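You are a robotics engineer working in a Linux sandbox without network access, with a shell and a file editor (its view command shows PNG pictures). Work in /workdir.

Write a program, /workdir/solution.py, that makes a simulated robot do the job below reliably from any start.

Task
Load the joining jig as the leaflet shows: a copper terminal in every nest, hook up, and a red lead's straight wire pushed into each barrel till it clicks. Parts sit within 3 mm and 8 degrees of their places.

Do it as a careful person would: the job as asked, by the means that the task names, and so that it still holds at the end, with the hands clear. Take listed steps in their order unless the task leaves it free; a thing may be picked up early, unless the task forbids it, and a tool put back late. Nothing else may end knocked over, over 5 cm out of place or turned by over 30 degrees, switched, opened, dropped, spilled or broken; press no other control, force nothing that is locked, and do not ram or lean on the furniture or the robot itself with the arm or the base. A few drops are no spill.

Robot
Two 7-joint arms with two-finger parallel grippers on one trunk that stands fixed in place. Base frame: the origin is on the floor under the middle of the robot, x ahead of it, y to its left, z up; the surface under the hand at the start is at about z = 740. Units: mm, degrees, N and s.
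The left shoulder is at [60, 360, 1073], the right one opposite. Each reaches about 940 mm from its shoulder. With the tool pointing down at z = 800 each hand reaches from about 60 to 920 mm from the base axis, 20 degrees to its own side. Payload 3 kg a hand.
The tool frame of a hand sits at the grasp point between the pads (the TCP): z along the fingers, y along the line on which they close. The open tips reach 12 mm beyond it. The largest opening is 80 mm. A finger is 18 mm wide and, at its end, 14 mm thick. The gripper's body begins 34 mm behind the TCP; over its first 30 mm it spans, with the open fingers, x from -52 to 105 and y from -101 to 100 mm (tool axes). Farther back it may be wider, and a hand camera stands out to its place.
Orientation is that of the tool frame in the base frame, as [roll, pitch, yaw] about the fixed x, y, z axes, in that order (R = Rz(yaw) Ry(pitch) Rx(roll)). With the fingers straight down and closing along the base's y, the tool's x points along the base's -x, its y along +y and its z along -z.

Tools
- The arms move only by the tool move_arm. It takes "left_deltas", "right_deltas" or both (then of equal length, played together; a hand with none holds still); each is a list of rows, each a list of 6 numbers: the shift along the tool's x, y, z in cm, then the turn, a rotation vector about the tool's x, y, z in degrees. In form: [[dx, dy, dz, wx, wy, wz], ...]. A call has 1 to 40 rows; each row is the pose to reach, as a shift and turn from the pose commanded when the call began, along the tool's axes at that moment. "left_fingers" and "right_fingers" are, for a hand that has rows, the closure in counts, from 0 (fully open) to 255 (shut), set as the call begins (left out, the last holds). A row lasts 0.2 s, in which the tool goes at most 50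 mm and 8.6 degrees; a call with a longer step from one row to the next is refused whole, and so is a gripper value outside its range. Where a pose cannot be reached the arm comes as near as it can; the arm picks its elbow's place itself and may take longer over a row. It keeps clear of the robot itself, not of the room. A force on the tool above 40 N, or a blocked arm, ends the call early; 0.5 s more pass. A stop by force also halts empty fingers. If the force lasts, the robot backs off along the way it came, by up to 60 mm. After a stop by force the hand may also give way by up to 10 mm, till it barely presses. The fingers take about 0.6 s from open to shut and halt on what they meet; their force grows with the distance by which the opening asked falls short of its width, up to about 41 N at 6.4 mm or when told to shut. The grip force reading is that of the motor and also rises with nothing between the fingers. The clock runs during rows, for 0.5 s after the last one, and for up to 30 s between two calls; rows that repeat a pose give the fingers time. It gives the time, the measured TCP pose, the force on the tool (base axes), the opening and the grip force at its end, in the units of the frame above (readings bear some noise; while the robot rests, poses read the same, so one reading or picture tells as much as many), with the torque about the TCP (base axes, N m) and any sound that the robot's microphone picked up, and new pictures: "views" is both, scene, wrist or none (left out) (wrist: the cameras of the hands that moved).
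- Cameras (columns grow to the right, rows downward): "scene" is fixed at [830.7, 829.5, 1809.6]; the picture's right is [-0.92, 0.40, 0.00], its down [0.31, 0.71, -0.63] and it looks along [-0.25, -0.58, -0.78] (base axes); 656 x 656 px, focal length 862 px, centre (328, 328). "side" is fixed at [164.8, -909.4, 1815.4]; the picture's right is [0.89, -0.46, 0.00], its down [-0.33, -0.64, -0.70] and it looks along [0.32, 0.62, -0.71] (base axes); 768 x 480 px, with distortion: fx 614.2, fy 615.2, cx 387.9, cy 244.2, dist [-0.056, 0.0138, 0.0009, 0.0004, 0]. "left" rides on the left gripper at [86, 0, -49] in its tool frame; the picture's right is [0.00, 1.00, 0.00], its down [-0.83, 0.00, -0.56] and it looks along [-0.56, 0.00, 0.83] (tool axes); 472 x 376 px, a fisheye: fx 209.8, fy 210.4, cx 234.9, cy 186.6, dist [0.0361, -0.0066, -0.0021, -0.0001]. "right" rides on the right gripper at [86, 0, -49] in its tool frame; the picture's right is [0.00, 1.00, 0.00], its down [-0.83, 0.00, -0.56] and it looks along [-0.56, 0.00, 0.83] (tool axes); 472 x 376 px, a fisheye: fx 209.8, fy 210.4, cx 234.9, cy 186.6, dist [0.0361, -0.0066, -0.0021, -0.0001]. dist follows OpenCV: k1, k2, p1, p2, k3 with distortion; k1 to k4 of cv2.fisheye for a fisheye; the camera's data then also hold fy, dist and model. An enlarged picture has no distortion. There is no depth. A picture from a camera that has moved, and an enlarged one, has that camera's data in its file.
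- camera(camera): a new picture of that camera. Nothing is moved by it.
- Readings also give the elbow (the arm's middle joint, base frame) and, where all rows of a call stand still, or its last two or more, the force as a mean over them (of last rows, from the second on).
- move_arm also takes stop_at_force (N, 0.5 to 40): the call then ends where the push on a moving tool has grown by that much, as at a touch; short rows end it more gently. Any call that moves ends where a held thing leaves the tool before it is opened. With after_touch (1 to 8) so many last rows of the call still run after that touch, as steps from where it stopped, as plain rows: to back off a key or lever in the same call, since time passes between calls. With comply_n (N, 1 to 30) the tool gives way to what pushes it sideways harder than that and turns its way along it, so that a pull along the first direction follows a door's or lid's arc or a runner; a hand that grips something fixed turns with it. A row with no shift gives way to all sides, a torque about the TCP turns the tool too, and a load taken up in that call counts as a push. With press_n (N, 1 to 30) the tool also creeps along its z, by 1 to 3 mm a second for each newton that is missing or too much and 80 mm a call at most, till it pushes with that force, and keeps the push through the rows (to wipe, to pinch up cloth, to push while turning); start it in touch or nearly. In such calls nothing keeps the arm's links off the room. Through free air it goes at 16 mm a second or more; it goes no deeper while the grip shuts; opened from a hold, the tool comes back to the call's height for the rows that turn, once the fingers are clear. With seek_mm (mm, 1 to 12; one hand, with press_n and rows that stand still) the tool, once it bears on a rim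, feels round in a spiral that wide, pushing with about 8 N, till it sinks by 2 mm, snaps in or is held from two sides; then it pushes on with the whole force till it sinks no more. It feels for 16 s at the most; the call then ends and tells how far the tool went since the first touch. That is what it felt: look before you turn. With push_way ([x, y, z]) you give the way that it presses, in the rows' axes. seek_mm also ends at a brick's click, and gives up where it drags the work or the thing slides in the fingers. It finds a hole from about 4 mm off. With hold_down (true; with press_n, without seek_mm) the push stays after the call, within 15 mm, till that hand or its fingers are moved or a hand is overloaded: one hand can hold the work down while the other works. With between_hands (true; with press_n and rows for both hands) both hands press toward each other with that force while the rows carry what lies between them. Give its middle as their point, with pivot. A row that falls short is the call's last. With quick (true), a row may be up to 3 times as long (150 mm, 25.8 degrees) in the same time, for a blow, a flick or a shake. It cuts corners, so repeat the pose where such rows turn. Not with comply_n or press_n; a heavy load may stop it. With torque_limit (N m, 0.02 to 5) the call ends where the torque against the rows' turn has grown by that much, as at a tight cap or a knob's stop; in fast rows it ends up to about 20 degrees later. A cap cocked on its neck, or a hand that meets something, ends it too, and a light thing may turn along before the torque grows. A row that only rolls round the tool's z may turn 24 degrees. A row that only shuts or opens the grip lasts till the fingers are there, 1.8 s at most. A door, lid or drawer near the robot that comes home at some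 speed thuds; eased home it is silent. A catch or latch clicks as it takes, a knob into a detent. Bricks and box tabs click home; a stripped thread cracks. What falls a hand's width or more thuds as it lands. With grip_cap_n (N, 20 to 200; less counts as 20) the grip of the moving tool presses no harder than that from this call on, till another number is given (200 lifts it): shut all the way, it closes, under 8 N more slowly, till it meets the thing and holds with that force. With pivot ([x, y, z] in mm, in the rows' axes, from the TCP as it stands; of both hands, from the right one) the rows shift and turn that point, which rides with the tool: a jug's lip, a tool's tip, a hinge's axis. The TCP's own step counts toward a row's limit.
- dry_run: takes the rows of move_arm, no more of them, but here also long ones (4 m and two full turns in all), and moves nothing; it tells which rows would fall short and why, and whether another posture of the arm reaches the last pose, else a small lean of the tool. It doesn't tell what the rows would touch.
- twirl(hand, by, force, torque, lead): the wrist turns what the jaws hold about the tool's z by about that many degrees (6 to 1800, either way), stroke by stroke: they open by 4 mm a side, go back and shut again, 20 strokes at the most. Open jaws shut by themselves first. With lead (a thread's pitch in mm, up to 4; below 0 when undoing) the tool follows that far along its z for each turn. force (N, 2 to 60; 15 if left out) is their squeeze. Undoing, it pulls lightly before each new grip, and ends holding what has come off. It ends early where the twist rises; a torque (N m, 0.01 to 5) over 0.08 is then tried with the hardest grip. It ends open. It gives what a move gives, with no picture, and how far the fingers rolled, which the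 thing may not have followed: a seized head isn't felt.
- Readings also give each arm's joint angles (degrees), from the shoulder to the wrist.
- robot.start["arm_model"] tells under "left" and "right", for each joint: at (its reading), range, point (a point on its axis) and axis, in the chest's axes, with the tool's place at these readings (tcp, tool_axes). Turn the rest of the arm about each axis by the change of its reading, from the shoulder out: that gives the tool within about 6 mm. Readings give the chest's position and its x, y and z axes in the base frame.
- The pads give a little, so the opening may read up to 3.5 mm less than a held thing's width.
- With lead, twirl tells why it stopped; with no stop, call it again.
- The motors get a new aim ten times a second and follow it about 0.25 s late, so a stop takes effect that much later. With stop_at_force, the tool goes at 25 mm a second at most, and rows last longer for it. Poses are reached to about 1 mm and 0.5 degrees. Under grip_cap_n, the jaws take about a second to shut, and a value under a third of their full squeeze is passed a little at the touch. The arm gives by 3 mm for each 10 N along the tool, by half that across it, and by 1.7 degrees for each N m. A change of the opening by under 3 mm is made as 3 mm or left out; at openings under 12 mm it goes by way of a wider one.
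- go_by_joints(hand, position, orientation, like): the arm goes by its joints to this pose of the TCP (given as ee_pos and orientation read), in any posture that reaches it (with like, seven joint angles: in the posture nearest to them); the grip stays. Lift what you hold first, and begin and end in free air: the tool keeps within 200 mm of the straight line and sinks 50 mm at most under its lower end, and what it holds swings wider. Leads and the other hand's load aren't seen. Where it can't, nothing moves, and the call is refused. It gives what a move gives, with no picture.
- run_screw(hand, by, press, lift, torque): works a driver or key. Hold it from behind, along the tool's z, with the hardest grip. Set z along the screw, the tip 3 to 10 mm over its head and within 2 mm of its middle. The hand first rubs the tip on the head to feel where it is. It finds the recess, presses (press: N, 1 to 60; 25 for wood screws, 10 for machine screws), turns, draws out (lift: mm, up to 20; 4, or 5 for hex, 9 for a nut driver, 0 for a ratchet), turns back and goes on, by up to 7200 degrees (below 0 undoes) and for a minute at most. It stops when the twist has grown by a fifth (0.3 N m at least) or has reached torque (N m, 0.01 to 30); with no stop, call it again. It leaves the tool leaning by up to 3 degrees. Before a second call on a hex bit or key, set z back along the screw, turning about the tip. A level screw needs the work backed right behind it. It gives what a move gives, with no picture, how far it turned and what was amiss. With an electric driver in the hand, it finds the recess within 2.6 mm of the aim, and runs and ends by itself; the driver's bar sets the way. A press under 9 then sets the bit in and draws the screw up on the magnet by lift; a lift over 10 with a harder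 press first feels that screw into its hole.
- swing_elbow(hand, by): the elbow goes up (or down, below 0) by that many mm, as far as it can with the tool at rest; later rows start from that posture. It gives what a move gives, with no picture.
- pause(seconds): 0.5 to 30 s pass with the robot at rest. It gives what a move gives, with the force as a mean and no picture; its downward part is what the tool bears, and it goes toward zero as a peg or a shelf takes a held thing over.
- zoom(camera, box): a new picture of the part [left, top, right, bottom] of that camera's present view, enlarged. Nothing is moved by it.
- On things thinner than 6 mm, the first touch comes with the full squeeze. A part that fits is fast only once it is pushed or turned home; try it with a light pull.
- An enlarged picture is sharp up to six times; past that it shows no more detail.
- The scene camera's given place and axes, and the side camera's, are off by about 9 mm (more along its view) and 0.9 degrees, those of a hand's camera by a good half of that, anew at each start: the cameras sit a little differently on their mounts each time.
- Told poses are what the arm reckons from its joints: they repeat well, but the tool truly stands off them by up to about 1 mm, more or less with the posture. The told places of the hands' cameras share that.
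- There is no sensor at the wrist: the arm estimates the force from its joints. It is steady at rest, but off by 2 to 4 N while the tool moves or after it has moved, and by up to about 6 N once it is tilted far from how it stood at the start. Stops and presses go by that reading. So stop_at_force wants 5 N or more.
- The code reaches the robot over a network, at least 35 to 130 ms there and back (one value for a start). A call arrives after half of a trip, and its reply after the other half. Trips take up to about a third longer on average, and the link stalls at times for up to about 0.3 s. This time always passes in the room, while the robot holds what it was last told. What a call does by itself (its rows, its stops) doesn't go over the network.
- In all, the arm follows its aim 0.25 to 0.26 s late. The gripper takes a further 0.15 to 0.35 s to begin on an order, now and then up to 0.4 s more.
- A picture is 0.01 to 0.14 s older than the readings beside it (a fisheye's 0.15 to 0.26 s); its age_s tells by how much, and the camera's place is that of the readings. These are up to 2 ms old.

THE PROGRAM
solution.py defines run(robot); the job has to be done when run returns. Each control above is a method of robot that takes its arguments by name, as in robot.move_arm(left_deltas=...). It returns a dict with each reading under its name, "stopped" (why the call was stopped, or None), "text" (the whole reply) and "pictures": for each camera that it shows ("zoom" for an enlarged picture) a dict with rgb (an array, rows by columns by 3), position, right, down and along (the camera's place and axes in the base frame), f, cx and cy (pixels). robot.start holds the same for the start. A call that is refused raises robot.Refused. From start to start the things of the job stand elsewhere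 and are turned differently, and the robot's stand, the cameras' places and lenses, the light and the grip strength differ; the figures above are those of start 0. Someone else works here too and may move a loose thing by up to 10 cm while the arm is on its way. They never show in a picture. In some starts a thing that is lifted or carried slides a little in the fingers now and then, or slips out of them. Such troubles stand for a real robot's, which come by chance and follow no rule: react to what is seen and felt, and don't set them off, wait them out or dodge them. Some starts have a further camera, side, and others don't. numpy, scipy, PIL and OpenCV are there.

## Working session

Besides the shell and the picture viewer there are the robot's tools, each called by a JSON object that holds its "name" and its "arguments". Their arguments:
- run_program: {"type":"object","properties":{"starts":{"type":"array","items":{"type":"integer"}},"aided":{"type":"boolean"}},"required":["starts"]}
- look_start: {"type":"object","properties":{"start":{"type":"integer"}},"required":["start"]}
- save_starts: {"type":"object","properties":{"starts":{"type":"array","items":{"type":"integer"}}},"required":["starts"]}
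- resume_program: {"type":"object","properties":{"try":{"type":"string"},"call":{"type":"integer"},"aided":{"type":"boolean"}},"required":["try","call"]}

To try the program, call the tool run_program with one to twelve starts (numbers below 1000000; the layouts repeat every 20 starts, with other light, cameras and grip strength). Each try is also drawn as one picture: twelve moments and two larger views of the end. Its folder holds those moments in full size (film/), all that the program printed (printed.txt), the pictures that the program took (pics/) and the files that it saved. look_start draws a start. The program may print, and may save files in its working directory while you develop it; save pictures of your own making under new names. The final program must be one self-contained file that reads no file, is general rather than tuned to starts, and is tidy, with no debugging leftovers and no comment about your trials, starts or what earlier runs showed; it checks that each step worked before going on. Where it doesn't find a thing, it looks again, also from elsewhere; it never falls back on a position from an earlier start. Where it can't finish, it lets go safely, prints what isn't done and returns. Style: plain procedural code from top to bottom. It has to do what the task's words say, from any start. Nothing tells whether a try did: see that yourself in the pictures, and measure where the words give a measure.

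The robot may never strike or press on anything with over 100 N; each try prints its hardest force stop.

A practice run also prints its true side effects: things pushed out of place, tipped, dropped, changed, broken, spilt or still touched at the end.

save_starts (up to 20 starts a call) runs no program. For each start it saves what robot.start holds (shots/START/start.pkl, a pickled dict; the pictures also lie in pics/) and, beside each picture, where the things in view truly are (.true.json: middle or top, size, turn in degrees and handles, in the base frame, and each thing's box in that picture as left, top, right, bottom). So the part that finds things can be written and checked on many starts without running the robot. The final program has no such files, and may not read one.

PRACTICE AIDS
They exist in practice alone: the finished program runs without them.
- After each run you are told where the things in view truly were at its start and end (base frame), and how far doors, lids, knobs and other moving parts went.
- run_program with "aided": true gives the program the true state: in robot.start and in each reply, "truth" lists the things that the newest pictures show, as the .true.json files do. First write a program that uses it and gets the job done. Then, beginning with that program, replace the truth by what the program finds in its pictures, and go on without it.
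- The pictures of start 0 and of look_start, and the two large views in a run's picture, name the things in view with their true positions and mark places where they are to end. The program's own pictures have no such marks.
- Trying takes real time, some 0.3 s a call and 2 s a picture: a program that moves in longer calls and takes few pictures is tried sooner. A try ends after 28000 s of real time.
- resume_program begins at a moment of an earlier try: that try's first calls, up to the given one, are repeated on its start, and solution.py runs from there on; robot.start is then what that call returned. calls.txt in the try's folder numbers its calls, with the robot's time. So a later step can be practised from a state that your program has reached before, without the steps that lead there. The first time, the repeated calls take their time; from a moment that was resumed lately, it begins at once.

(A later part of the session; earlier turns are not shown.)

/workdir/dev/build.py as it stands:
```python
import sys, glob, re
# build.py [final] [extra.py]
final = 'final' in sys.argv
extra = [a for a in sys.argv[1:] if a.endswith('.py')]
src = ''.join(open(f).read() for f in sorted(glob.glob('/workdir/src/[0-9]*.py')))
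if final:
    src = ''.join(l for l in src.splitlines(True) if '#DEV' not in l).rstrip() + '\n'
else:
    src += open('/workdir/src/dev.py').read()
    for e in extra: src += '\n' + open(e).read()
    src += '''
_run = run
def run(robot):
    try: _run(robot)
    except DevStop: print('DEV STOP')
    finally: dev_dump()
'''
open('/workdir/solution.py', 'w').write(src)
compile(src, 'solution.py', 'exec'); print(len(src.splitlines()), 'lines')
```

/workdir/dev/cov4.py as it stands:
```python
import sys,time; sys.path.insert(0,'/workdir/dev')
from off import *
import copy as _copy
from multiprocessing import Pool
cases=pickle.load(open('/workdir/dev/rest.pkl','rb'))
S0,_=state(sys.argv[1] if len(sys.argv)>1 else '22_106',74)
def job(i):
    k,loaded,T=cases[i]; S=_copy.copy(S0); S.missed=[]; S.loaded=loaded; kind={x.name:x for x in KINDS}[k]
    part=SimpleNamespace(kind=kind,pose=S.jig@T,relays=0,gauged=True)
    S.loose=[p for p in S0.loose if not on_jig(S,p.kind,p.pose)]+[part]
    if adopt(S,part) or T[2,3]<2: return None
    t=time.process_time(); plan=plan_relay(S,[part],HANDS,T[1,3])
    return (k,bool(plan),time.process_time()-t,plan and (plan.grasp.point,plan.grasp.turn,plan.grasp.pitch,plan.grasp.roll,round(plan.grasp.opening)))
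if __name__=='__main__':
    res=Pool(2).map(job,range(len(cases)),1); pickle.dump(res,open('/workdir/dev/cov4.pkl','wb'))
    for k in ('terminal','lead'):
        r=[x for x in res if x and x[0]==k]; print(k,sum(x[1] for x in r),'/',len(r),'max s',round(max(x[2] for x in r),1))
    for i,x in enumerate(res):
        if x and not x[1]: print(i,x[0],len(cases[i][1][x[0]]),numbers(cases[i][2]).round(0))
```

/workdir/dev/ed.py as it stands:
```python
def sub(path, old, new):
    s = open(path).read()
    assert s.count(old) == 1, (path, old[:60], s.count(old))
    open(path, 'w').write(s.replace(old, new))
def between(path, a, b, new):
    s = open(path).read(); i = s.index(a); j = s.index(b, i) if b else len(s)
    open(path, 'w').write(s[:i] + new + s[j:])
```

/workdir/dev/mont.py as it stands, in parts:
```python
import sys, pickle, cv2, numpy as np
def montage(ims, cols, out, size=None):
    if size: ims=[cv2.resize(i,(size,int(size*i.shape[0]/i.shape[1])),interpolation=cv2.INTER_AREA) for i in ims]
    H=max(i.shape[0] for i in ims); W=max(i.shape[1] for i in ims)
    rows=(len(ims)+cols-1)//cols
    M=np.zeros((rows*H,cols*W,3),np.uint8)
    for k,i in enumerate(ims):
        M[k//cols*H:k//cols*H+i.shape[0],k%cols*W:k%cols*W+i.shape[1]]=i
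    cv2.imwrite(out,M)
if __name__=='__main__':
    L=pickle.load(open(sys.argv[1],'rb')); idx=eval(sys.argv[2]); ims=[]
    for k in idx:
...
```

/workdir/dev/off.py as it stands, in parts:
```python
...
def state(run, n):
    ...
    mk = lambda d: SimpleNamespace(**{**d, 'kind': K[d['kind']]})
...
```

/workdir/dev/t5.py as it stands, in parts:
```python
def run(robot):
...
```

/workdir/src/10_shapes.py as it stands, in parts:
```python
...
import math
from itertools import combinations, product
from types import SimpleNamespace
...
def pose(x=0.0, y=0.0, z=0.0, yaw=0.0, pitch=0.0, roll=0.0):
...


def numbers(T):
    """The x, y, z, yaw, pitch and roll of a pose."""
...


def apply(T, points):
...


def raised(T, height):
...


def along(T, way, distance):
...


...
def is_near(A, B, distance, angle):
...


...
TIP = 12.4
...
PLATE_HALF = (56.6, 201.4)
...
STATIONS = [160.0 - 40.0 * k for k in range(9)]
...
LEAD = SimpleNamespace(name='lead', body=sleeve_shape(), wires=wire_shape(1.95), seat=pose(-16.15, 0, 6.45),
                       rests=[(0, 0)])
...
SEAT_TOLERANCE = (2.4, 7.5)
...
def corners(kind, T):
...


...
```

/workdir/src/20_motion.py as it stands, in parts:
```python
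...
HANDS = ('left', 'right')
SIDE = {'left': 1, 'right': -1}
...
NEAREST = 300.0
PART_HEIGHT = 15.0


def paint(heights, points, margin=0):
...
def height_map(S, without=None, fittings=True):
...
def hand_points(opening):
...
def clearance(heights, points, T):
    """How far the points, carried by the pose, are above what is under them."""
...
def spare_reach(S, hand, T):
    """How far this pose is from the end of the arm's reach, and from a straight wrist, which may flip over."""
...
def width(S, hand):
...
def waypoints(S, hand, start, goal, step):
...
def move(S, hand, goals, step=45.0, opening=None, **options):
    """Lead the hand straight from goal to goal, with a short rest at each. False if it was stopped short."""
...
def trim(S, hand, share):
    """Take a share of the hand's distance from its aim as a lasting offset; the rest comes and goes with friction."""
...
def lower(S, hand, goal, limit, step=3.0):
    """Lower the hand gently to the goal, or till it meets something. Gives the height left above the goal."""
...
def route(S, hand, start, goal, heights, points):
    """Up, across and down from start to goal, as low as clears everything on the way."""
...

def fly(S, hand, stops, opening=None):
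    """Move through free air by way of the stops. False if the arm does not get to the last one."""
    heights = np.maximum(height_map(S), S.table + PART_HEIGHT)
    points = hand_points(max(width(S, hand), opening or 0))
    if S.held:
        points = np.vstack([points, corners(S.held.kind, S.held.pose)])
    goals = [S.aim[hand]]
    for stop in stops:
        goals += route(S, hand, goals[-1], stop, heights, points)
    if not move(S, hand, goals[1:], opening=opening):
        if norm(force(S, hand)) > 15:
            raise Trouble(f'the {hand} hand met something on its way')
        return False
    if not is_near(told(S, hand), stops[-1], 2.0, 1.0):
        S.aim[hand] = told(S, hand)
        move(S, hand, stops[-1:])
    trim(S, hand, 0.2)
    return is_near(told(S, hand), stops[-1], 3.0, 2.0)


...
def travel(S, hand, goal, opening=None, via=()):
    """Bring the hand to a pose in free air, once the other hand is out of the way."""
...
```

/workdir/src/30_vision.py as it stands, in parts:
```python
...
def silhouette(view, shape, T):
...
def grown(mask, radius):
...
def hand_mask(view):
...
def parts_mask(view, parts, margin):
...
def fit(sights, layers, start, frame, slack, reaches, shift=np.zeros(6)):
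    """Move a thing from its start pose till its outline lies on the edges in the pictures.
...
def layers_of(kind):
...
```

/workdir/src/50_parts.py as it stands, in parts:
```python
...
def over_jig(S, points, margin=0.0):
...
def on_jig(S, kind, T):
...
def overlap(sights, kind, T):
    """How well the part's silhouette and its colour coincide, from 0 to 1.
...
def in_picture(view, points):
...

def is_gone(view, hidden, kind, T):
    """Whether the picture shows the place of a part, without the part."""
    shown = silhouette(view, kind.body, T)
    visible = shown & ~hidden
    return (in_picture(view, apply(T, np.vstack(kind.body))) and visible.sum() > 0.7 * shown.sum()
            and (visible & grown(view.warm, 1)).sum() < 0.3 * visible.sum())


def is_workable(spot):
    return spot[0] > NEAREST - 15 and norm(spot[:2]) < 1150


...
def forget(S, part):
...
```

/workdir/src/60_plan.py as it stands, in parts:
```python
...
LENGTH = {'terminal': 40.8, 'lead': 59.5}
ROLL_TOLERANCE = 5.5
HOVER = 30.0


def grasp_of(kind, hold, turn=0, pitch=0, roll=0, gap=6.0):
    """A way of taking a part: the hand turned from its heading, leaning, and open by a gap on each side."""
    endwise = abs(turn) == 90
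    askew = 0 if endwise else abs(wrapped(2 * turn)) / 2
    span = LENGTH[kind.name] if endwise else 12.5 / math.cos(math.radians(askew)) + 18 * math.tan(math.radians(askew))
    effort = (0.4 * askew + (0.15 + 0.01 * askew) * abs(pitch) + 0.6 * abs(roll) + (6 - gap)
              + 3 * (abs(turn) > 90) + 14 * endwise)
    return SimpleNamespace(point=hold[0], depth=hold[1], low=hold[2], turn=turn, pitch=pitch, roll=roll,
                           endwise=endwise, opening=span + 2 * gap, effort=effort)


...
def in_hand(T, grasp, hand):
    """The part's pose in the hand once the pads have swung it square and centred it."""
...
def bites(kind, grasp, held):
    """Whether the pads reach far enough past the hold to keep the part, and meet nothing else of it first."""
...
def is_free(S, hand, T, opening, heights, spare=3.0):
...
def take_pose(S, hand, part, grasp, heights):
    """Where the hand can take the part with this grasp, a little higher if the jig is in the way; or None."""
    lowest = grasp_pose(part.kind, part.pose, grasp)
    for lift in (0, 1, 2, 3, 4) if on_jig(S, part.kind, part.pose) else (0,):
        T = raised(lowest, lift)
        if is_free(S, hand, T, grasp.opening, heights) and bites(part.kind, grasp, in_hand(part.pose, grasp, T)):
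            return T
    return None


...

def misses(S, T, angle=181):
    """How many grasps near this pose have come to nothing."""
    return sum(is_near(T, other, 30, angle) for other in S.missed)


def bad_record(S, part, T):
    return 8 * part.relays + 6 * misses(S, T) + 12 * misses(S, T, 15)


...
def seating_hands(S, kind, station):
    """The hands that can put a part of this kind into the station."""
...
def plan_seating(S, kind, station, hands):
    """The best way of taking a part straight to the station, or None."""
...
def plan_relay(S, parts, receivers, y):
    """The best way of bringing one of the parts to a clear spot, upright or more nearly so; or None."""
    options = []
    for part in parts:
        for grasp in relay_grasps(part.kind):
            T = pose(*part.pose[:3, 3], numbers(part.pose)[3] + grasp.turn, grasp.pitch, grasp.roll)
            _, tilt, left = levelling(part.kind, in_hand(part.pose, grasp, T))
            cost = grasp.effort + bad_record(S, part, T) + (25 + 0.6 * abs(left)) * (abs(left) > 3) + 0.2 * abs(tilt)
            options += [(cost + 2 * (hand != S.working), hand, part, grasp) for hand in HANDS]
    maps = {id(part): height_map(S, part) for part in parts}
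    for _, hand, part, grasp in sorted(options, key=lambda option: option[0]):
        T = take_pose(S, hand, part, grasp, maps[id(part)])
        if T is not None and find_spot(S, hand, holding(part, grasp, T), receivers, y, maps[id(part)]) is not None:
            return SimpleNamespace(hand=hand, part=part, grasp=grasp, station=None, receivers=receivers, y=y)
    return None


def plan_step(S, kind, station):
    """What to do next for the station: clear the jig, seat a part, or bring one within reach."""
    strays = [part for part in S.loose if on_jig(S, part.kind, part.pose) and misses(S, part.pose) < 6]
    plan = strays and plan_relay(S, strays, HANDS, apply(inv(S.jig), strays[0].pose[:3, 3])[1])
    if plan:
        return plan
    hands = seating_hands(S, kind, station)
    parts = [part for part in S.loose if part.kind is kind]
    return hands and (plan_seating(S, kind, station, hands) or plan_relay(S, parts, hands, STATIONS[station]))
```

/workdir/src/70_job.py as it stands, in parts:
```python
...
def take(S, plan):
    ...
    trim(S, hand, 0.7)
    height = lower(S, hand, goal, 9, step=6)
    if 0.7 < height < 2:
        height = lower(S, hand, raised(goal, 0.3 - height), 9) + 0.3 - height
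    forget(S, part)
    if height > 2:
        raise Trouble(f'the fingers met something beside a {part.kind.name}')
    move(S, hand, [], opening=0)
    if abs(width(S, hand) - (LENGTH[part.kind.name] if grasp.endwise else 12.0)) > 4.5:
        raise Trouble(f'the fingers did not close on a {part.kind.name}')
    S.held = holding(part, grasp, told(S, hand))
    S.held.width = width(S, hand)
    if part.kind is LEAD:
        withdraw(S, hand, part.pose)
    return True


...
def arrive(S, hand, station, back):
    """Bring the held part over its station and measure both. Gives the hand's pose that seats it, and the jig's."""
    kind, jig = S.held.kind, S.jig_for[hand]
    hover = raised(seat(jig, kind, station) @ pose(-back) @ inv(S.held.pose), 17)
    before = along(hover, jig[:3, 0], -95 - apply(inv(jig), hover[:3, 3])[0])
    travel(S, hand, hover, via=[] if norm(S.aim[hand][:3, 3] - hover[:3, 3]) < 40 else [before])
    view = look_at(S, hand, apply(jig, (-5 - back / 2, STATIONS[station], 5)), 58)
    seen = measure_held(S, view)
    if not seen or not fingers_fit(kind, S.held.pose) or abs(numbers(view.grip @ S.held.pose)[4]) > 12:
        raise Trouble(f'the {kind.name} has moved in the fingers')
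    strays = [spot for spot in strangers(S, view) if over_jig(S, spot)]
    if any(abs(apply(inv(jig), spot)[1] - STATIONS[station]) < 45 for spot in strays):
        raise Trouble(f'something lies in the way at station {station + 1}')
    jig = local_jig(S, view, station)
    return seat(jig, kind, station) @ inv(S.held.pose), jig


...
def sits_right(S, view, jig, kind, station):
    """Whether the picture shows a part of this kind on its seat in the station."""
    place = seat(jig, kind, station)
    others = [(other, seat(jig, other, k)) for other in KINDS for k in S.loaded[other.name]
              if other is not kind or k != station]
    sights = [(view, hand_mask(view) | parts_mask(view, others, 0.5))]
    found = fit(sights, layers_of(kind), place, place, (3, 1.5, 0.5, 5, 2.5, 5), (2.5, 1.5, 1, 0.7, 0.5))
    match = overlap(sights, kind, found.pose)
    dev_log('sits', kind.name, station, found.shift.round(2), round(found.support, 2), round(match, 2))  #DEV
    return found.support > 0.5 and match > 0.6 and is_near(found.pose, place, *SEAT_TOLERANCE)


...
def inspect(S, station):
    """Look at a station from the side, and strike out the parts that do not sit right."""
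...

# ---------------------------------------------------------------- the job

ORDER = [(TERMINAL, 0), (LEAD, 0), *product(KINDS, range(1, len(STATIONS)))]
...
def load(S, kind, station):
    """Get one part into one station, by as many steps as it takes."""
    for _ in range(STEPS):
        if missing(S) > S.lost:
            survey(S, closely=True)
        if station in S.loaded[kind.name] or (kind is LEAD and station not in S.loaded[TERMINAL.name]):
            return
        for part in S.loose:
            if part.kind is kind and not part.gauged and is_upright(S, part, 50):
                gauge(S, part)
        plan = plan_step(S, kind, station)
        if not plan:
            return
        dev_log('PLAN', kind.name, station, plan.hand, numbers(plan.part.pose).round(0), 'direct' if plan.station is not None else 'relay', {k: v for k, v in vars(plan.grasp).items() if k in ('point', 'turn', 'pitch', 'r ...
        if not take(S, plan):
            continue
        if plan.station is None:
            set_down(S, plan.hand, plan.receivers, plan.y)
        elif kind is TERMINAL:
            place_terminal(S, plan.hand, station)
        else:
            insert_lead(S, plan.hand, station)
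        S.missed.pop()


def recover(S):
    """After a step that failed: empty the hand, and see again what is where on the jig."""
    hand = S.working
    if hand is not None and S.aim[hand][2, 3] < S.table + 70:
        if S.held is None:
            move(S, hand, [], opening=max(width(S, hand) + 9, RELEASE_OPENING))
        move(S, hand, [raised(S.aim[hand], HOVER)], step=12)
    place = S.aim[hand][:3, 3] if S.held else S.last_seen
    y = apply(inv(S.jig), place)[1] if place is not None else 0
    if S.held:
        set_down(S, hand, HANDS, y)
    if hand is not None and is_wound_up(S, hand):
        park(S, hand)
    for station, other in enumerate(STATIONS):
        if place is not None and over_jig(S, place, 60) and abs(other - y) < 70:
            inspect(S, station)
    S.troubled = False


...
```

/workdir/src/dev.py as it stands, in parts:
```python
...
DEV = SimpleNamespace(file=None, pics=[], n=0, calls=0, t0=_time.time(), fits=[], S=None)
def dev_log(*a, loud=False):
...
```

```bash
cd /workdir && cp -r src /tmp/src_before_shove && cat dev/ed.py && python3 - <<'E'
import sys; sys.path.insert(0,'dev')
from ed import sub, between
# --- coloured share
between('src/50_parts.py','def is_gone(','def is_workable(','''def coloured_share(view, mask):
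    return (mask & grown(view.warm, 1)).sum() / max(mask.sum(), 1)


def is_gone(view, hidden, kind, T):
    """Whether the picture shows the place of a part, without the part."""
    shown = silhouette(view, kind.body, T)
    visible = shown & ~hidden
    return (in_picture(view, apply(T, np.vstack(kind.body))) and visible.sum() > 0.7 * shown.sum()
            and coloured_share(view, visible) < 0.3)


''')
sub('src/70_job.py','''    sights = [(view, hand_mask(view) | parts_mask(view, others, 0.5))]
    found = fit(sights, layers_of(kind), place, place, (3, 1.5, 0.5, 5, 2.5, 5), (2.5, 1.5, 1, 0.7, 0.5))
    match = overlap(sights, kind, found.pose)
    dev_log('sits', kind.name, station, found.shift.round(2), round(found.support, 2), round(match, 2))  #DEV
    return found.support > 0.5 and match > 0.6 and is_near(found.pose, place, *SEAT_TOLERANCE)
''','''    hidden = hand_mask(view) | parts_mask(view, others, 0.5)
    found = fit([(view, hidden)], layers_of(kind), place, place, (3, 1.5, 0.5, 5, 2.5, 5), (2.5, 1.5, 1, 0.7, 0.5))
    match = overlap([(view, hidden)], kind, found.pose)
    # A tilt shows most at the end where the parts meet.
    end = coloured_share(view, silhouette(view, kind.body[:1], found.pose) & ~hidden)
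    dev_log('sits', kind.name, station, found.shift.round(2), round(found.support, 2), round(match, 2), round(end, 2))  #DEV
    return found.support > 0.5 and match > 0.6 and end > 0.75 and is_near(found.pose, place, *SEAT_TOLERANCE)
''')
# --- closing sweep, holds vary after misses
sub('src/60_plan.py','''        if is_free(S, hand, T, grasp.opening, heights) and bites(part.kind, grasp, in_hand(part.pose, grasp, T)):
            return T
''','''        if (is_free(S, hand, T, grasp.opening, heights) and clearance(heights, hand_points(grasp.shut + 2), T) > 0
                and bites(part.kind, grasp, in_hand(part.pose, grasp, T))):
            return T
''')
sub('src/60_plan.py','''                           endwise=endwise, opening=span + 2 * gap, effort=effort)
''','''                           endwise=endwise, opening=span + 2 * gap, shut=span if endwise else 12.0, effort=effort)
''')
sub('src/70_job.py',"abs(width(S, hand) - (LENGTH[part.kind.name] if grasp.endwise else 12.0)) > 4.5","abs(width(S, hand) - grasp.shut) > 4.5")
sub('src/60_plan.py','''def misses(S, T, angle=181):
    """How many grasps near this pose have come to nothing."""
    return sum(is_near(T, other, 30, angle) for other in S.missed)


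def bad_record(S, part, T):
    return 8 * part.relays + 6 * misses(S, T) + 12 * misses(S, T, 15)
''','''def misses(S, T, angle=181, distance=30):
    """How many attempts near this pose have come to nothing."""
    return sum(is_near(T, other, distance, angle) for other in S.missed)


def bad_record(S, part, T):
    return 8 * part.relays + 6 * misses(S, T) + 6 * misses(S, T, distance=12) + 12 * misses(S, T, 15)
''')
sub('src/60_plan.py','''            T = pose(*part.pose[:3, 3], numbers(part.pose)[3] + grasp.turn, grasp.pitch, grasp.roll)
''','''            T = pose(*apply(part.pose, grasp.point), numbers(part.pose)[3] + grasp.turn, grasp.pitch, grasp.roll)
            T = T @ pose(z=TIP - grasp.depth)
''')
between('src/60_plan.py','def plan_step(',None,'') if False else None
s=open('src/60_plan.py').read()
s=s[:s.index('def plan_step(')]+'''def plan_shove(S, parts):
    """The best way of pushing one of the parts onto the clear table with the fingers shut, or None."""
    options, reach = [], SHOVE_OPENING / 2 + 14
    for part in parts:
        heights = height_map(S, part)
        for heading, aside in product(range(0, 360, 45), range(-14, 15)):
            lane = pose(*part.pose[:3, 3], numbers(S.jig)[3] + heading) @ pose(y=aside)
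            x, y, z = apply(inv(lane), corners(part.kind, part.pose)).T
            run = next(run for run in count(45, 5) if not over_jig(S, apply(lane, (run, 0, 0)), 40))
            back = x.min() - reach - 3
            track = np.mgrid[back - reach:run, -10:11, :1].reshape(3, -1).T
            level = 1 - clearance(heights, track, lane)
            catch = z[abs(y) < 7].max(initial=level) - level
            if catch < 1.5 or clearance(heights, np.mgrid[run - 25:run + 25, -30:30, :1].reshape(3, -1).T,
                                        raised(lane, S.table + 1 - lane[2, 3])) < 0:
                continue
            cost = 0.02 * run + 0.1 * abs(aside) + lane[0, 0] - min(catch, 6) + 5 * misses(S, lane, 15)
            for hand, turn in product(HANDS, (90, -90)):
                start, end = (lane @ pose(ahead, 0, level + TIP, turn) for ahead in (back, run - 25 - reach))
                if all(is_free(S, hand, T, SHOVE_OPENING, heights, 10) for T in (start, end)):
                    options.append((cost + 0.5 * (hand != S.working),
                                    SimpleNamespace(hand=hand, part=part, grasp=None, lane=lane, start=start, end=end)))
    return min(options, key=lambda option: option[0])[1] if options else None


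def plan_rescue(S, parts, receivers, y):
    """Carry one of the parts to a clear spot; push it there if it cannot be gripped, or if gripping keeps failing."""
    pushable = [part for part in parts if misses(S, part.pose) < MOST_MISSES]
    if all(misses(S, part.pose) >= 3 for part in parts):
        return plan_shove(S, pushable) or plan_relay(S, parts, receivers, y)
    return plan_relay(S, parts, receivers, y) or plan_shove(S, pushable)


def plan_step(S, kind, station):
    """What to do next for the station: clear the jig, seat a part, or bring one within reach."""
    strays = [part for part in S.loose if on_jig(S, part.kind, part.pose) and misses(S, part.pose) < MOST_MISSES]
    plan = strays and plan_rescue(S, strays, HANDS, apply(inv(S.jig), strays[0].pose[:3, 3])[1])
    if plan:
        return plan
    hands = seating_hands(S, kind, station)
    parts = [part for part in S.loose if part.kind is kind]
    return hands and (plan_seating(S, kind, station, hands) or plan_rescue(S, parts, hands, STATIONS[station]))
'''
s=s.replace("HOVER = 30.0\n","HOVER = 30.0\nSHOVE_OPENING = 5.0\nMOST_MISSES = 7\n")
open('src/60_plan.py','w').write(s)
sub('src/10_shapes.py','from itertools import combinations, product','from itertools import combinations, count, product')
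E
grep -n "count" src/*.py | cut -c1-140
sed -i 's/plan=plan_relay(S,\[part\],HANDS,T\[1,3\])/plan=plan_rescue(S,[part],HANDS,T[1,3])/; s/plan and (plan.grasp.point.*$/plan and (plan.grasp is None and (plan.hand, numbers(inv(S.jig)@plan.start).round(0).tolist(), numbers(inv(S.jig)@plan.end).round(0)[:2].tolist())))/' dev/cov4.py
cat >> dev/cov4.py <<'E'
    print('shoves',sum(bool(x and x[3]) for x in res))
    for i,x in list(enumerate(res))[:70]:
        if x and x[3]: print(i,x[0],numbers(cases[i][2]).round(0),x[3])
E
time OMP_NUM_THREADS=1 python3 dev/cov4.py
```

```text
def sub(path, old, new):
    s = open(path).read()
    assert s.count(old) == 1, (path, old[:60], s.count(old))
    open(path, 'w').write(s.replace(old, new))
def between(path, a, b, new):
    s = open(path).read(); i = s.index(a); j = s.index(b, i) if b else len(s)
    open(path, 'w').write(s[:i] + new + s[j:])
src/10_shapes.py:10:from itertools import combinations, count, product
src/20_motion.py:110:    count = math.ceil(max(norm(b[:3] - a[:3]) / step, norm(b[3:] - a[3:]) / 7, 1))
src/20_motion.py:111:    return [pose(*(a + (b - a) * k / count)) for k in range(1, count + 1)]
src/50_parts.py:49:    Faces that glare or mirror the ground lose their colour; they count in part if they differ from the ground.
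src/50_parts.py:153:    count, labels, stats, middles = cv2.connectedComponentsWithStats((view.warm & ~hidden & ~listed).astype(np.uint8))
src/50_parts.py:155:    for k in range(1, count):
src/60_plan.py:200:            run = next(run for run in count(45, 5) if not over_jig(S, apply(lane, (run, 0, 0)), 40))
src/70_job.py:40:    """Pick the planned part up; the grasp counts as missed till the part is put down. False to plan anew."""
terminal 111 / 120 max s 1.7
lead 96 / 119 max s 1.7
1 lead 5 [-21.  16.   6. -11.  -0.  -5.]
15 lead 8 [-8. 64.  6.  9. -0. 20.]
19 lead 6 [-10.  14.   6.   2.   0.   5.]
22 terminal 7 [36. 15.  5.  7. -0. -0.]
25 lead 5 [ 13. 105.   6.  -3.   0.  20.]
27 lead 2 [ 34. 138.   6.  20.   0. 156.]
29 lead 8 [-17. -24.   6. -10.  -0. 179.]
31 lead 5 [ 23.  25.   6.  -7.  -0. -36.]
53 lead 7 [ -6. -57.   6.  -8.  -0.  18.]
55 lead 8 [39. 24.  6. -3. -0.  0.]
56 terminal 4 [ 44. 139.   6. -20.  -3. -91.]
66 terminal 8 [ 29.  58.   6.  12.  -3. -92.]
71 lead 8 [  19.   58.    6.   20.   -0. -144.]
73 lead 7 [ -3.  20.   6.  18.  -0. -54.]
76 terminal 5 [ 17.  94.   7.  28.   4. -87.]
77 lead 2 [ 26. 141.   6. -20.   0. -18.]
78 terminal 7 [27. 99.  6. 11. -3. 91.]
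94 terminal 2 [ 27. 139.   6.   7.  -3.  92.]
104 terminal 6 [  9. 136.   6. 165.  -0. -90.]
108 terminal 2 [ 25. 141.   6. -11.  -3. -92.]
119 lead 4 [  13.   98.    6.   18.    0. -164.]
142 terminal 2 [  4. 137.   6.   9.  -3.  92.]
145 lead 5 [ 13. -27.   6.  -4.  -0. 160.]
149 lead 4 [-12.  25.   6.  -7.  -0. -18.]
159 lead 8 [-19. -18.   6.  19.  -0.  -0.]
161 lead 8 [ 17. -64.   6.   6.  -0. -56.]
173 lead 7 [ 37. 102.   6. -19.   0.  22.]
191 lead 2 [ -20.  146.    6.   -0.    0. -137.]
205 lead 5 [26. 38. 10. 86. -2. 52.]
221 lead 4 [ 26.  -0.   9. -97.  -3. -56.]
231 lead 3 [ 8. 26.  6. -3.  0. 31.]
235 lead 6 [ 36. -97.   6. -11.   0.   0.]
shoves 59
0 terminal [  3. -16.   6. -31.   5.   0.] ('left', [43.0, -18.0, 25.0, -90.0, -0.0, -0.0], [-56.0, -18.0])
3 lead [ 47. -88.  13.  35. -12.   8.] ('right', [94.0, -87.0, 29.0, 90.0, 0.0, 0.0], [-56.0, -87.0])
5 lead [  5. 140.   6. -31.   0. -72.] ('left', [53.0, 142.0, 26.0, -90.0, -0.0, -0.0], [-59.0, 142.0])
7 lead [ 15.  54.  10. -39. -15. -18.] ('left', [60.0, 59.0, 25.0, -90.0, -0.0, -0.0], [-59.0, 59.0])
9 lead [  9. 104.   6.  -7.   0. -53.] ('left', [61.0, 100.0, 25.0, -90.0, -0.0, -0.0], [-60.0, 100.0])
10 terminal [  53.  144.    3.   14.   12. -145.] ('left', [61.0, 115.0, 13.0, 180.0, -0.0, 0.0], [61.0, 203.0])
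26 terminal [  2. 145.   8.  -9.  -7. 180.] ('left', [43.0, 141.0, 25.0, -90.0, -0.0, -0.0], [-57.0, 141.0])
35 lead [ 58.  92.   4. -35.  21. 152.] ('left', [62.0, 53.0, 13.0, 180.0, -0.0, 0.0], [62.0, 200.0])
36 terminal [ 22.  49.  14.  -6. -25. -47.] ('left', [62.0, 49.0, 29.0, -90.0, -0.0, -0.0], [-56.0, 49.0])
41 lead [ 16.  54.  10. -46. -15. -19.] ('left', [59.0, 59.0, 25.0, -90.0, -0.0, -0.0], [-57.0, 59.0])
45 lead [ 15. -93.  10.  41. -16. -19.] ('left', [52.0, -57.0, 29.0, -45.0, 0.0, -0.0], [-68.0, -177.0])
51 lead [ 10.  12.  10. -22. -14. -23.] ('left', [60.0, 19.0, 25.0, -90.0, -0.0, -0.0], [-58.0, 19.0])
60 terminal [ -4. 156.  10.  78. -15. 177.] ('left', [-8.0, 116.0, 26.0, 180.0, -0.0, 0.0], [-8.0, 205.0])
62 terminal [ 15. 144.   9.  25. -12.  91.] ('left', [55.0, 141.0, 25.0, -90.0, -0.0, -0.0], [-58.0, 141.0])
67 lead [  52.   15.    5.  -22.    7. -108.] ('left', [10.0, 20.0, 25.0, -90.0, -0.0, -0.0], [56.0, 20.0])
69 lead [ 28.  76.  13. -61.   4.  40.] ('left', [65.0, 62.0, 25.0, -90.0, -0.0, -0.0], [-55.0, 62.0])
real	1m23.246s
user	2m44.219s
sys	0m0.189s
```

```bash
cd /workdir && python3 - <<'E'
import sys; sys.path.insert(0,'dev')
from ed import sub, between
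sub('src/10_shapes.py','from itertools import combinations, count, product','from itertools import combinations, product')
between('src/60_plan.py','def plan_shove(','def plan_rescue(','''def highest(heights, T, xs, ys):
    """The greatest height on the map within a rectangle of the level frame T."""
    return -clearance(heights, np.mgrid[xs[0]:xs[1] + 1, ys[0]:ys[1] + 1, :1].reshape(3, -1).T, raised(T, -T[2, 3]))


def plan_shove(S, parts):
    """The best way of pushing one of the parts onto the clear table with the fingers shut, or None."""
    options, half = [], SHOVE_OPENING / 2 + 14
    for part in parts:
        heights = height_map(S, part)
        for heading, aside in product(range(0, 360, 45), range(-14, 15)):
            lane = pose(*part.pose[:3, 3], numbers(S.jig)[3] + heading) @ pose(y=aside)
            x, y, z = apply(inv(lane), corners(part.kind, part.pose)).T
            back = x.min() - half - 3
            run = next(run for run in range(25, 600, 5) if not over_jig(S, apply(lane, (run, 0, 0)), 15))
            level, beside = (highest(heights, lane, (back - half, run), (-w, w)) + 1 - lane[2, 3] for w in (9, 10))
            catch = z[abs(y) < 7].max(initial=level) - level
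            if catch < 1.5 or highest(heights, lane, (run, run + 55), (-30, 30)) > S.table + 1:
                continue
            cost = (0.02 * run + 0.1 * abs(aside) + 0.1 * (beside - level) + lane[0, 0] - min(catch, 6)
                    + 5 * misses(S, lane, 15))
            for hand, turn in product(HANDS, (90, -90)):
                start, end = (lane @ pose(ahead, 0, level + TIP, turn) for ahead in (back, run - half))
                if all(is_free(S, hand, T, SHOVE_OPENING, heights, 10) for T in (start, end)):
                    options.append((cost + 0.5 * (hand != S.working),
                                    SimpleNamespace(hand=hand, part=part, grasp=None, lane=lane, start=start, end=end)))
    return min(options, key=lambda option: option[0])[1] if options else None


''')
E
time OMP_NUM_THREADS=1 python3 dev/cov4.py
```

```text
terminal 120 / 120 max s 1.6
lead 117 / 119 max s 1.6
205 lead 5 [26. 38. 10. 86. -2. 52.]
221 lead 4 [ 26.  -0.   9. -97.  -3. -56.]
shoves 89
0 terminal [  3. -16.   6. -31.   5.   0.] ('left', [43.0, -19.0, 14.0, -90.0, -0.0, -0.0], [-56.0, -19.0])
1 lead [-21.  16.   6. -11.  -0.  -5.] ('left', [31.0, 19.0, 22.0, -90.0, -0.0, -0.0], [-59.0, 19.0])
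3 lead [ 47. -88.  13.  35. -12.   8.] ('right', [94.0, -87.0, 29.0, 90.0, 0.0, 0.0], [-56.0, -87.0])
5 lead [  5. 140.   6. -31.   0. -72.] ('left', [53.0, 140.0, 22.0, -90.0, -0.0, -0.0], [-59.0, 140.0])
7 lead [ 15.  54.  10. -39. -15. -18.] ('left', [60.0, 59.0, 22.0, -90.0, -0.0, -0.0], [-59.0, 59.0])
9 lead [  9. 104.   6.  -7.   0. -53.] ('left', [61.0, 100.0, 22.0, -90.0, -0.0, -0.0], [-60.0, 100.0])
10 terminal [  53.  144.    3.   14.   12. -145.] ('left', [61.0, 115.0, 13.0, 180.0, -0.0, 0.0], [61.0, 203.0])
15 lead [-8. 64.  6.  9. -0. 20.] ('left', [45.0, 60.0, 22.0, -90.0, -0.0, -0.0], [-57.0, 60.0])
19 lead [-10.  14.   6.   2.   0.   5.] ('left', [42.0, 19.0, 22.0, -90.0, -0.0, -0.0], [-59.0, 19.0])
22 terminal [36. 15.  5.  7. -0. -0.] ('left', [76.0, 19.0, 14.0, -90.0, -0.0, -0.0], [-58.0, 19.0])
25 lead [ 13. 105.   6.  -3.   0.  20.] ('left', [66.0, 100.0, 22.0, -90.0, -0.0, -0.0], [-55.0, 100.0])
26 terminal [  2. 145.   8.  -9.  -7. 180.] ('left', [43.0, 141.0, 22.0, -90.0, -0.0, -0.0], [-57.0, 141.0])
27 lead [ 34. 138.   6.  20.   0. 156.] ('left', [-13.0, 140.0, 13.0, -90.0, -0.0, -0.0], [58.0, 140.0])
29 lead [-17. -24.   6. -10.  -0. 179.] ('left', [35.0, -20.0, 22.0, -90.0, -0.0, -0.0], [-56.0, -20.0])
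31 lead [ 23.  25.   6.  -7.  -0. -36.] ('left', [75.0, 20.0, 22.0, -90.0, -0.0, -0.0], [-56.0, 20.0])
35 lead [ 58.  92.   4. -35.  21. 152.] ('left', [62.0, 53.0, 13.0, 180.0, -0.0, 0.0], [62.0, 200.0])
36 terminal [ 22.  49.  14.  -6. -25. -47.] ('left', [62.0, 49.0, 29.0, -90.0, -0.0, -0.0], [-56.0, 49.0])
41 lead [ 16.  54.  10. -46. -15. -19.] ('left', [59.0, 59.0, 22.0, -90.0, -0.0, -0.0], [-57.0, 59.0])
45 lead [ 15. -93.  10.  41. -16. -19.] ('right', [60.0, -99.0, 22.0, 90.0, 0.0, 0.0], [-58.0, -99.0])
51 lead [ 10.  12.  10. -22. -14. -23.] ('left', [60.0, 19.0, 22.0, -90.0, -0.0, -0.0], [-58.0, 19.0])
53 lead [ -6. -57.   6.  -8.  -0.  18.] ('left', [47.0, -60.0, 22.0, -90.0, -0.0, -0.0], [-59.0, -60.0])
55 lead [39. 24.  6. -3. -0.  0.] ('left', [-7.0, 20.0, 14.0, -90.0, -0.0, -0.0], [57.0, 20.0])
56 terminal [ 44. 139.   6. -20.  -3. -91.] ('left', [3.0, 139.0, 13.0, -90.0, -0.0, -0.0], [57.0, 139.0])
60 terminal [ -4. 156.  10.  78. -15. 177.] ('left', [-8.0, 116.0, 26.0, 180.0, -0.0, 0.0], [-8.0, 205.0])
62 terminal [ 15. 144.   9.  25. -12.  91.] ('left', [55.0, 142.0, 25.0, -90.0, -0.0, -0.0], [-58.0, 142.0])
66 terminal [ 29.  58.   6.  12.  -3. -92.] ('left', [68.0, 59.0, 13.0, -90.0, -0.0, -0.0], [-60.0, 59.0])
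67 lead [  52.   15.    5.  -22.    7. -108.] ('left', [103.0, 21.0, 22.0, -90.0, -0.0, -0.0], [-56.0, 21.0])
69 lead [ 28.  76.  13. -61.   4.  40.] ('left', [65.0, 62.0, 25.0, -90.0, -0.0, -0.0], [-55.0, 62.0])
real	1m20.062s
user	2m37.693s
sys	0m0.190s
```

```bash
cd /workdir && python3 - <<'E'
import sys; sys.path.insert(0,'dev')
from ed import sub, between
sub('src/70_job.py','''# ---------------------------------------------------------------- the job
''','''def inspect_near(S, place):
    """Inspect the stations that may have been disturbed at this place."""
    for station, y in enumerate(STATIONS):
        if over_jig(S, place, 60) and abs(apply(inv(S.jig), place)[1] - y) < 70:
            inspect(S, station)


def shove(S, plan):
    """Push a part along its lane, gently, and leave it to be found anew."""
    hand = plan.hand
    start, end = (S.jig_for[hand] @ inv(S.jig) @ T for T in (plan.start, plan.end))
    S.missed.append(plan.lane)
    travel(S, hand, raised(start, HOVER), opening=SHOVE_OPENING)
    forget(S, plan.part)
    move(S, hand, [raised(start, 17)])
    trim(S, hand, 0.7)
    if lower(S, hand, start, 8) < 2 and not move(S, hand, [end], step=4, stop_at_force=9):
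        move(S, hand, [along(S.aim[hand], plan.lane[:3, 0], -3)], step=3)
    move(S, hand, [raised(S.aim[hand], HOVER)], step=12)
    inspect_near(S, plan.part.pose[:3, 3])


# ---------------------------------------------------------------- the job
''')
sub('src/70_job.py','''        dev_log('PLAN', kind.name''','''        if plan.grasp is None:
            dev_log('SHOVE', plan.hand, numbers(plan.part.pose).round(0), *(numbers(inv(S.jig) @ T).round(0)[:4] for T in (plan.start, plan.end)), loud=True)  #DEV
            shove(S, plan)
            continue
        dev_log('PLAN', kind.name''')
sub('src/70_job.py','''    for station, other in enumerate(STATIONS):
        if place is not None and over_jig(S, place, 60) and abs(other - y) < 70:
            inspect(S, station)
    S.troubled = False
''','''    if place is not None:
        inspect_near(S, place)
    S.troubled = False
''')
sub('src/20_motion.py','''def fly(S, hand, stops, opening=None):
''','''def detour(S, hand, start, goal):
    """A stop before the jig's corner, if a held part would otherwise be carried across the loaded stations."""
    path = np.array([T[:3, 3] for T in waypoints(S, hand, start, goal, 10)] + [start[:3, 3]])
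    if not S.held or over_jig(S, path[-2:], 25) or not over_jig(S, path, 25):
        return []
    corner = goal.copy()
    corner[:2, 3] = apply(S.jig, (-APRON, math.copysign(PLATE_HALF[1] + 45, apply(inv(S.jig), path[-1])[1]), 0))[:2]
    return [corner] if spare_reach(S, hand, raised(corner, 10)) > 10 else []


def fly(S, hand, stops, opening=None):
''')
sub('src/20_motion.py','''    for stop in stops:
        goals += route(S, hand, goals[-1], stop, heights, points)
''','''    for stop in detour(S, hand, goals[0], stops[0]) + stops:
        goals += route(S, hand, goals[-1], stop, heights, points)
''')
sub('src/20_motion.py','PART_HEIGHT = 15.0\n','PART_HEIGHT = 15.0\nAPRON = 95.0\n')
sub('src/70_job.py',"along(hover, jig[:3, 0], -95 - apply","along(hover, jig[:3, 0], -APRON - apply")
# over_jig is needed before the jig is known only when nothing is held
s=open('src/20_motion.py').read()
s=s.replace('''    path = np.array([T[:3, 3] for T in waypoints(S, hand, start, goal, 10)] + [start[:3, 3]])
    if not S.held or over_jig(S, path[-2:], 25) or not over_jig(S, path, 25):
        return []
    corner = goal.copy()
    corner[:2, 3] = apply(S.jig, (-APRON, math.copysign(PLATE_HALF[1] + 45, apply(inv(S.jig), path[-1])[1]), 0))[:2]
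''','''    path = np.linspace(start[:3, 3], goal[:3, 3], 60)
    if not S.held or over_jig(S, path[[0, -1]], 25) or not over_jig(S, path, 25):
        return []
    corner = goal.copy()
    corner[:2, 3] = apply(S.jig, (-APRON, math.copysign(PLATE_HALF[1] + 45, apply(inv(S.jig), path[0])[1]), 0))[:2]
''')
open('src/20_motion.py','w').write(s)
E
python3 - <<'E'
import sys; sys.path.insert(0,'/workdir/dev')
from off import *
for run,n in (('22_100',110),('22_100',96),('22_106',75),('22_106',76)):
    S,v=state(run,n); S.missed=[]
    for k in range(8):
        p=plan_step(S,LEAD,6)
        if p.grasp is None: print(run,k,'shove',p.hand,numbers(inv(S.jig)@p.start).round(0),numbers(inv(S.jig)@p.end).round(0)); S.missed.append(p.lane)
        else:
            T=take_pose(S,p.hand,p.part,p.grasp,height_map(S,p.part)); S.missed.append(T)
            print(run,k,p.part.kind.name,p.hand,p.grasp.point,p.grasp.turn,p.grasp.pitch,p.grasp.roll,p.grasp.opening,numbers(inv(S.jig)@T).round(1))
E
```

```text
22_100 0 terminal right (10.1, 0, 2) 0 0 0 24.5 [ 30.2 -39.6  19.7   0.1   0.1  -0. ]
22_100 1 terminal right (-12, 0, 0) 0 -17 0 24.5 [  8.  -39.6  25.1   0.1 -16.9  -0. ]
22_100 2 terminal right (10.1, 0, 2) 0 45 0 24.5 [ 32.2 -39.6  22.6   0.1  45.1  -0. ]
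22_100 3 shove right [ 10. -65.  29. 180.  -0.   0.] [ 10. 204.  29. 180.  -0.   0.]
22_100 4 shove right [-20. -40.  25.  90.   0.   0.] [ 59. -40.  25.  90.   0.   0.]
22_100 5 shove right [ 10. -65.  29. 180.  -0.   0.] [ 10. 204.  29. 180.  -0.   0.]
22_100 6 shove right [-20. -40.  25.  90.   0.   0.] [ 59. -40.  25.  90.   0.   0.]
22_100 7 lead right (0, 0, 0) 0 0 0 24.5 [  17.5 -253.7    6.3  -48.     0.    -0. ]
22_100 0 lead right (0, 0, 0) 0 0 0 24.5 [  17.5 -253.7    6.3  -48.     0.    -0. ]
22_100 1 lead right (0, 0, 0) 0 0 0 24.5 [ -63.7 -311.2    6.4  -17.1    0.    -0. ]
22_100 2 lead right (0, 0, 0) 0 0 0 24.5 [ -61.6 -261.9    6.4   -4.4    0.1   -0. ]
22_100 3 lead right (0, 0, 0) 0 0 0 24.5 [-126.8  -39.7    6.5   -0.2    0.1   -0. ]
22_100 4 lead right (0, 0, 0) 0 0 0 24.5 [  17.5 -253.7    6.3  -48.     0.    -0. ]
22_100 5 lead right (0, 0, 0) 0 0 0 24.5 [ -63.7 -311.2    6.4  -17.1    0.    -0. ]
22_100 6 lead right (0, 0, 0) 0 0 0 24.5 [ -61.6 -261.9    6.4   -4.4    0.1   -0. ]
22_100 7 lead right (0, 0, 0) 0 0 0 24.5 [-126.8  -39.7    6.5   -0.2    0.1   -0. ]
22_106 0 shove left [ 55.  80.  29. -90.  -0.  -0.] [-58.  80.  29. -90.  -0.  -0.]
22_106 1 shove left [ 25.  47.  29. 180.  -0.   0.] [ 25. 201.  29. 180.  -0.   0.]
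22_106 2 shove left [ -5.  80.  29. -90.  -0.  -0.] [ 59.  80.  29. -90.  -0.  -0.]
22_106 3 shove left [ 55.  80.  29. -90.  -0.  -0.] [-58.  80.  29. -90.  -0.  -0.]
22_106 4 shove left [ 25.  47.  29. 180.  -0.   0.] [ 25. 201.  29. 180.  -0.   0.]
22_106 5 shove left [ -5.  80.  29. -90.  -0.  -0.] [ 59.  80.  29. -90.  -0.  -0.]
22_106 6 shove left [ 55.  80.  29. -90.  -0.  -0.] [-58.  80.  29. -90.  -0.  -0.]
22_106 7 lead right (0, 0, 0) 0 0 0 24.5 [ 118.4 -379.7    6.5   -4.5    0.    -0. ]
22_106 0 shove left [ 54.  79.  29. -90.  -0.  -0.] [-59.  79.  29. -90.  -0.  -0.]
22_106 1 shove left [ 24.  47.  29. 180.  -0.   0.] [ 24. 201.  29. 180.  -0.   0.]
22_106 2 shove left [ -5.  79.  29. -90.  -0.  -0.] [ 58.  79.  29. -90.  -0.  -0.]
22_106 3 shove left [  51.   61.   29. -135.   -0.   -0.] [ -63.  175.   29. -135.   -0.   -0.]
22_106 4 shove left [ 54.  79.  29. -90.  -0.  -0.] [-59.  79.  29. -90.  -0.  -0.]
22_106 5 shove left [ 24.  47.  29. 180.  -0.   0.] [ 24. 201.  29. 180.  -0.   0.]
22_106 6 shove left [ -5.  79.  29. -90.  -0.  -0.] [ 58.  79.  29. -90.  -0.  -0.]
22_106 7 lead right (0, 0, 0) 0 0 0 24.5 [ 118.4 -379.7    6.5   -4.5    0.    -0. ]
```

```bash
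cd /workdir; python3 dev/build.py && ls runs/022_start100; sed -n '180,187p' runs/022_start100/calls.txt | cut -c1-200
```

```text
1804 lines
calls.txt
film
film.png
log.txt
pics
pics.pkl
printed.txt
solution.py
180 257.5 s move_arm
181 258.5 s move_arm
182 260.0 s move_arm
183 260.1 s zoom
184 262.7 s move_arm
185 262.8 s zoom
186 263.9 s move_arm
187 265.5 s move_arm
```

{"name": "resume_program", "arguments": {"try": "022_start100", "call": 182}}

```text
start 100: the program crashed; ended at 260 s after 0 calls; force stops 0; side effects: none; picture: runs/023_start100/film.png
truly, at the start (base frame, mm): large copper terminal middle [430.0, 199.0, 747.0], turned -109.0 degrees; large copper terminal middle [498.0, 250.0, 747.0], turned -108.0 degrees; large copper terminal middle [534.0, 368.0, 747.0], turned -46.0 degrees; large copper terminal middle [572.0, 225.0, 747.0], turned -101.0 degrees; large copper terminal middle [539.0, 304.0, 747.0], turned -111.0 degrees; large copper terminal middle [649.0, 262.0, 747.0], turned -61.0 degrees; large copper terminal middle [787.0, 226.0, 747.0], turned -117.0 degrees; large copper terminal middle [780.0, 310.0, 747.0], turned -59.0 degrees; large copper terminal middle [686.0, 324.0, 747.0], turned -113.0 degrees; thick red lead middle [520.0, -284.0, 746.0], turned -94.0 degrees; thick red lead middle [517.0, -334.0, 746.0], turned -107.0 degrees; thick red lead middle [499.0, -412.0, 746.0], turned -88.0 degrees; thick red lead middle [693.0, -213.0, 746.0], turned -96.0 degrees; thick red lead middle [597.0, -277.0, 746.0], turned -137.0 degrees; thick red lead middle [599.0, -420.0, 746.0], turned -127.0 degrees; thick red lead middle [672.0, -276.0, 746.0], turned -70.0 degrees
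truly, at the end (base frame, mm): large copper terminal middle [430.0, 199.0, 747.0], turned -109.0 degrees; large copper terminal middle [498.0, 250.0, 747.0], turned -108.0 degrees; large copper terminal middle [604.0, 20.0, 759.0], turned -90.0 degrees; large copper terminal middle [572.0, 225.0, 747.0], turned -101.0 degrees; large copper terminal middle [604.0, -60.0, 762.0], turned -90.0 degrees; large copper terminal middle [604.0, -20.0, 759.0], turned -90.0 degrees; large copper terminal middle [604.0, 100.0, 759.0], turned -90.0 degrees; large copper terminal middle [604.0, 141.0, 759.0], turned -90.0 degrees; large copper terminal middle [604.0, 60.0, 759.0], turned -90.0 degrees; thick red lead middle [520.0, -284.0, 746.0], turned -94.0 degrees; thick red lead middle [517.0, -334.0, 746.0], turned -107.0 degrees; thick red lead middle [499.0, -412.0, 746.0], turned -88.0 degrees; thick red lead middle [693.0, -213.0, 746.0], turned -96.0 degrees; thick red lead middle [597.0, -277.0, 746.0], turned -137.0 degrees; thick red lead middle [599.0, -420.0, 746.0], turned -127.0 degrees; thick red lead middle [672.0, -276.0, 746.0], turned -70.0 degrees
real time 184 cpu 0 calls 0 pictures 0 clock None
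Traceback (most recent call last):
  File "solution.py", line 1802, in run
    try: _run(robot)
         ~~~~^^^^^^^
  File "solution.py", line 1747, in run
    S = begin(robot)
  File "solution.py", line 849, in begin
    S.lens[hand] = robot.start['pictures'][hand]
                   ~~~~~~~~~~~~~~~~~~~~~~~^^^^^^
KeyError: 'left'
```

```bash
cd /workdir && python3 - <<'E'
import pickle,glob
f=sorted(glob.glob('shots/*/start.pkl'))[:3]
for x in f:
    s=pickle.load(open(x,'rb')); print(x,s['chest position'],s['arm_model']['left']['point'][0],s['arm_model']['right']['point'][0],s['left_joint angles'])
E
cat > dev/t6.py <<'E'
# shim for resume_program
_begin = begin
def begin(robot):
    st = robot.start
    st['pictures'] = {h: robot.camera(camera=h)['pictures'][h] for h in HANDS}
    st.setdefault('arm_model', {h: {'point': [[60, 360 * SIDE[h], 0]]} for h in HANDS})
    st['left_joint angles'] = [5.8, -15.4, 6.3, 141.9, 2.1, 53.4, 10.6]
    S = _begin(robot); S.working = 'left'
    move(S, 'left', [raised(S.aim['left'], 100)])
    return S
E
python3 dev/build.py dev/t6.py
```

```text
shots/0/start.pkl [0.0, 0.0, 1073.0] [60.0, 360.0, 0.0] [60.0, -360.0, 0.0] [5.8, -15.4, 6.3, 141.9, 2.1, 53.4, 10.6]
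shots/1/start.pkl [0.1, -0.1, 1073.1] [60.0, 360.0, 0.0] [60.0, -360.0, 0.0] [5.2, 10.9, 3.4, 117.2, -0.8, 52.0, 9.1]
shots/10/start.pkl [0.1, -0.1, 1072.9] [60.0, 360.0, 0.0] [60.0, -360.0, 0.0] [12.5, 3.2, 6.3, 114.0, -0.3, 62.9, 18.9]
1815 lines
```

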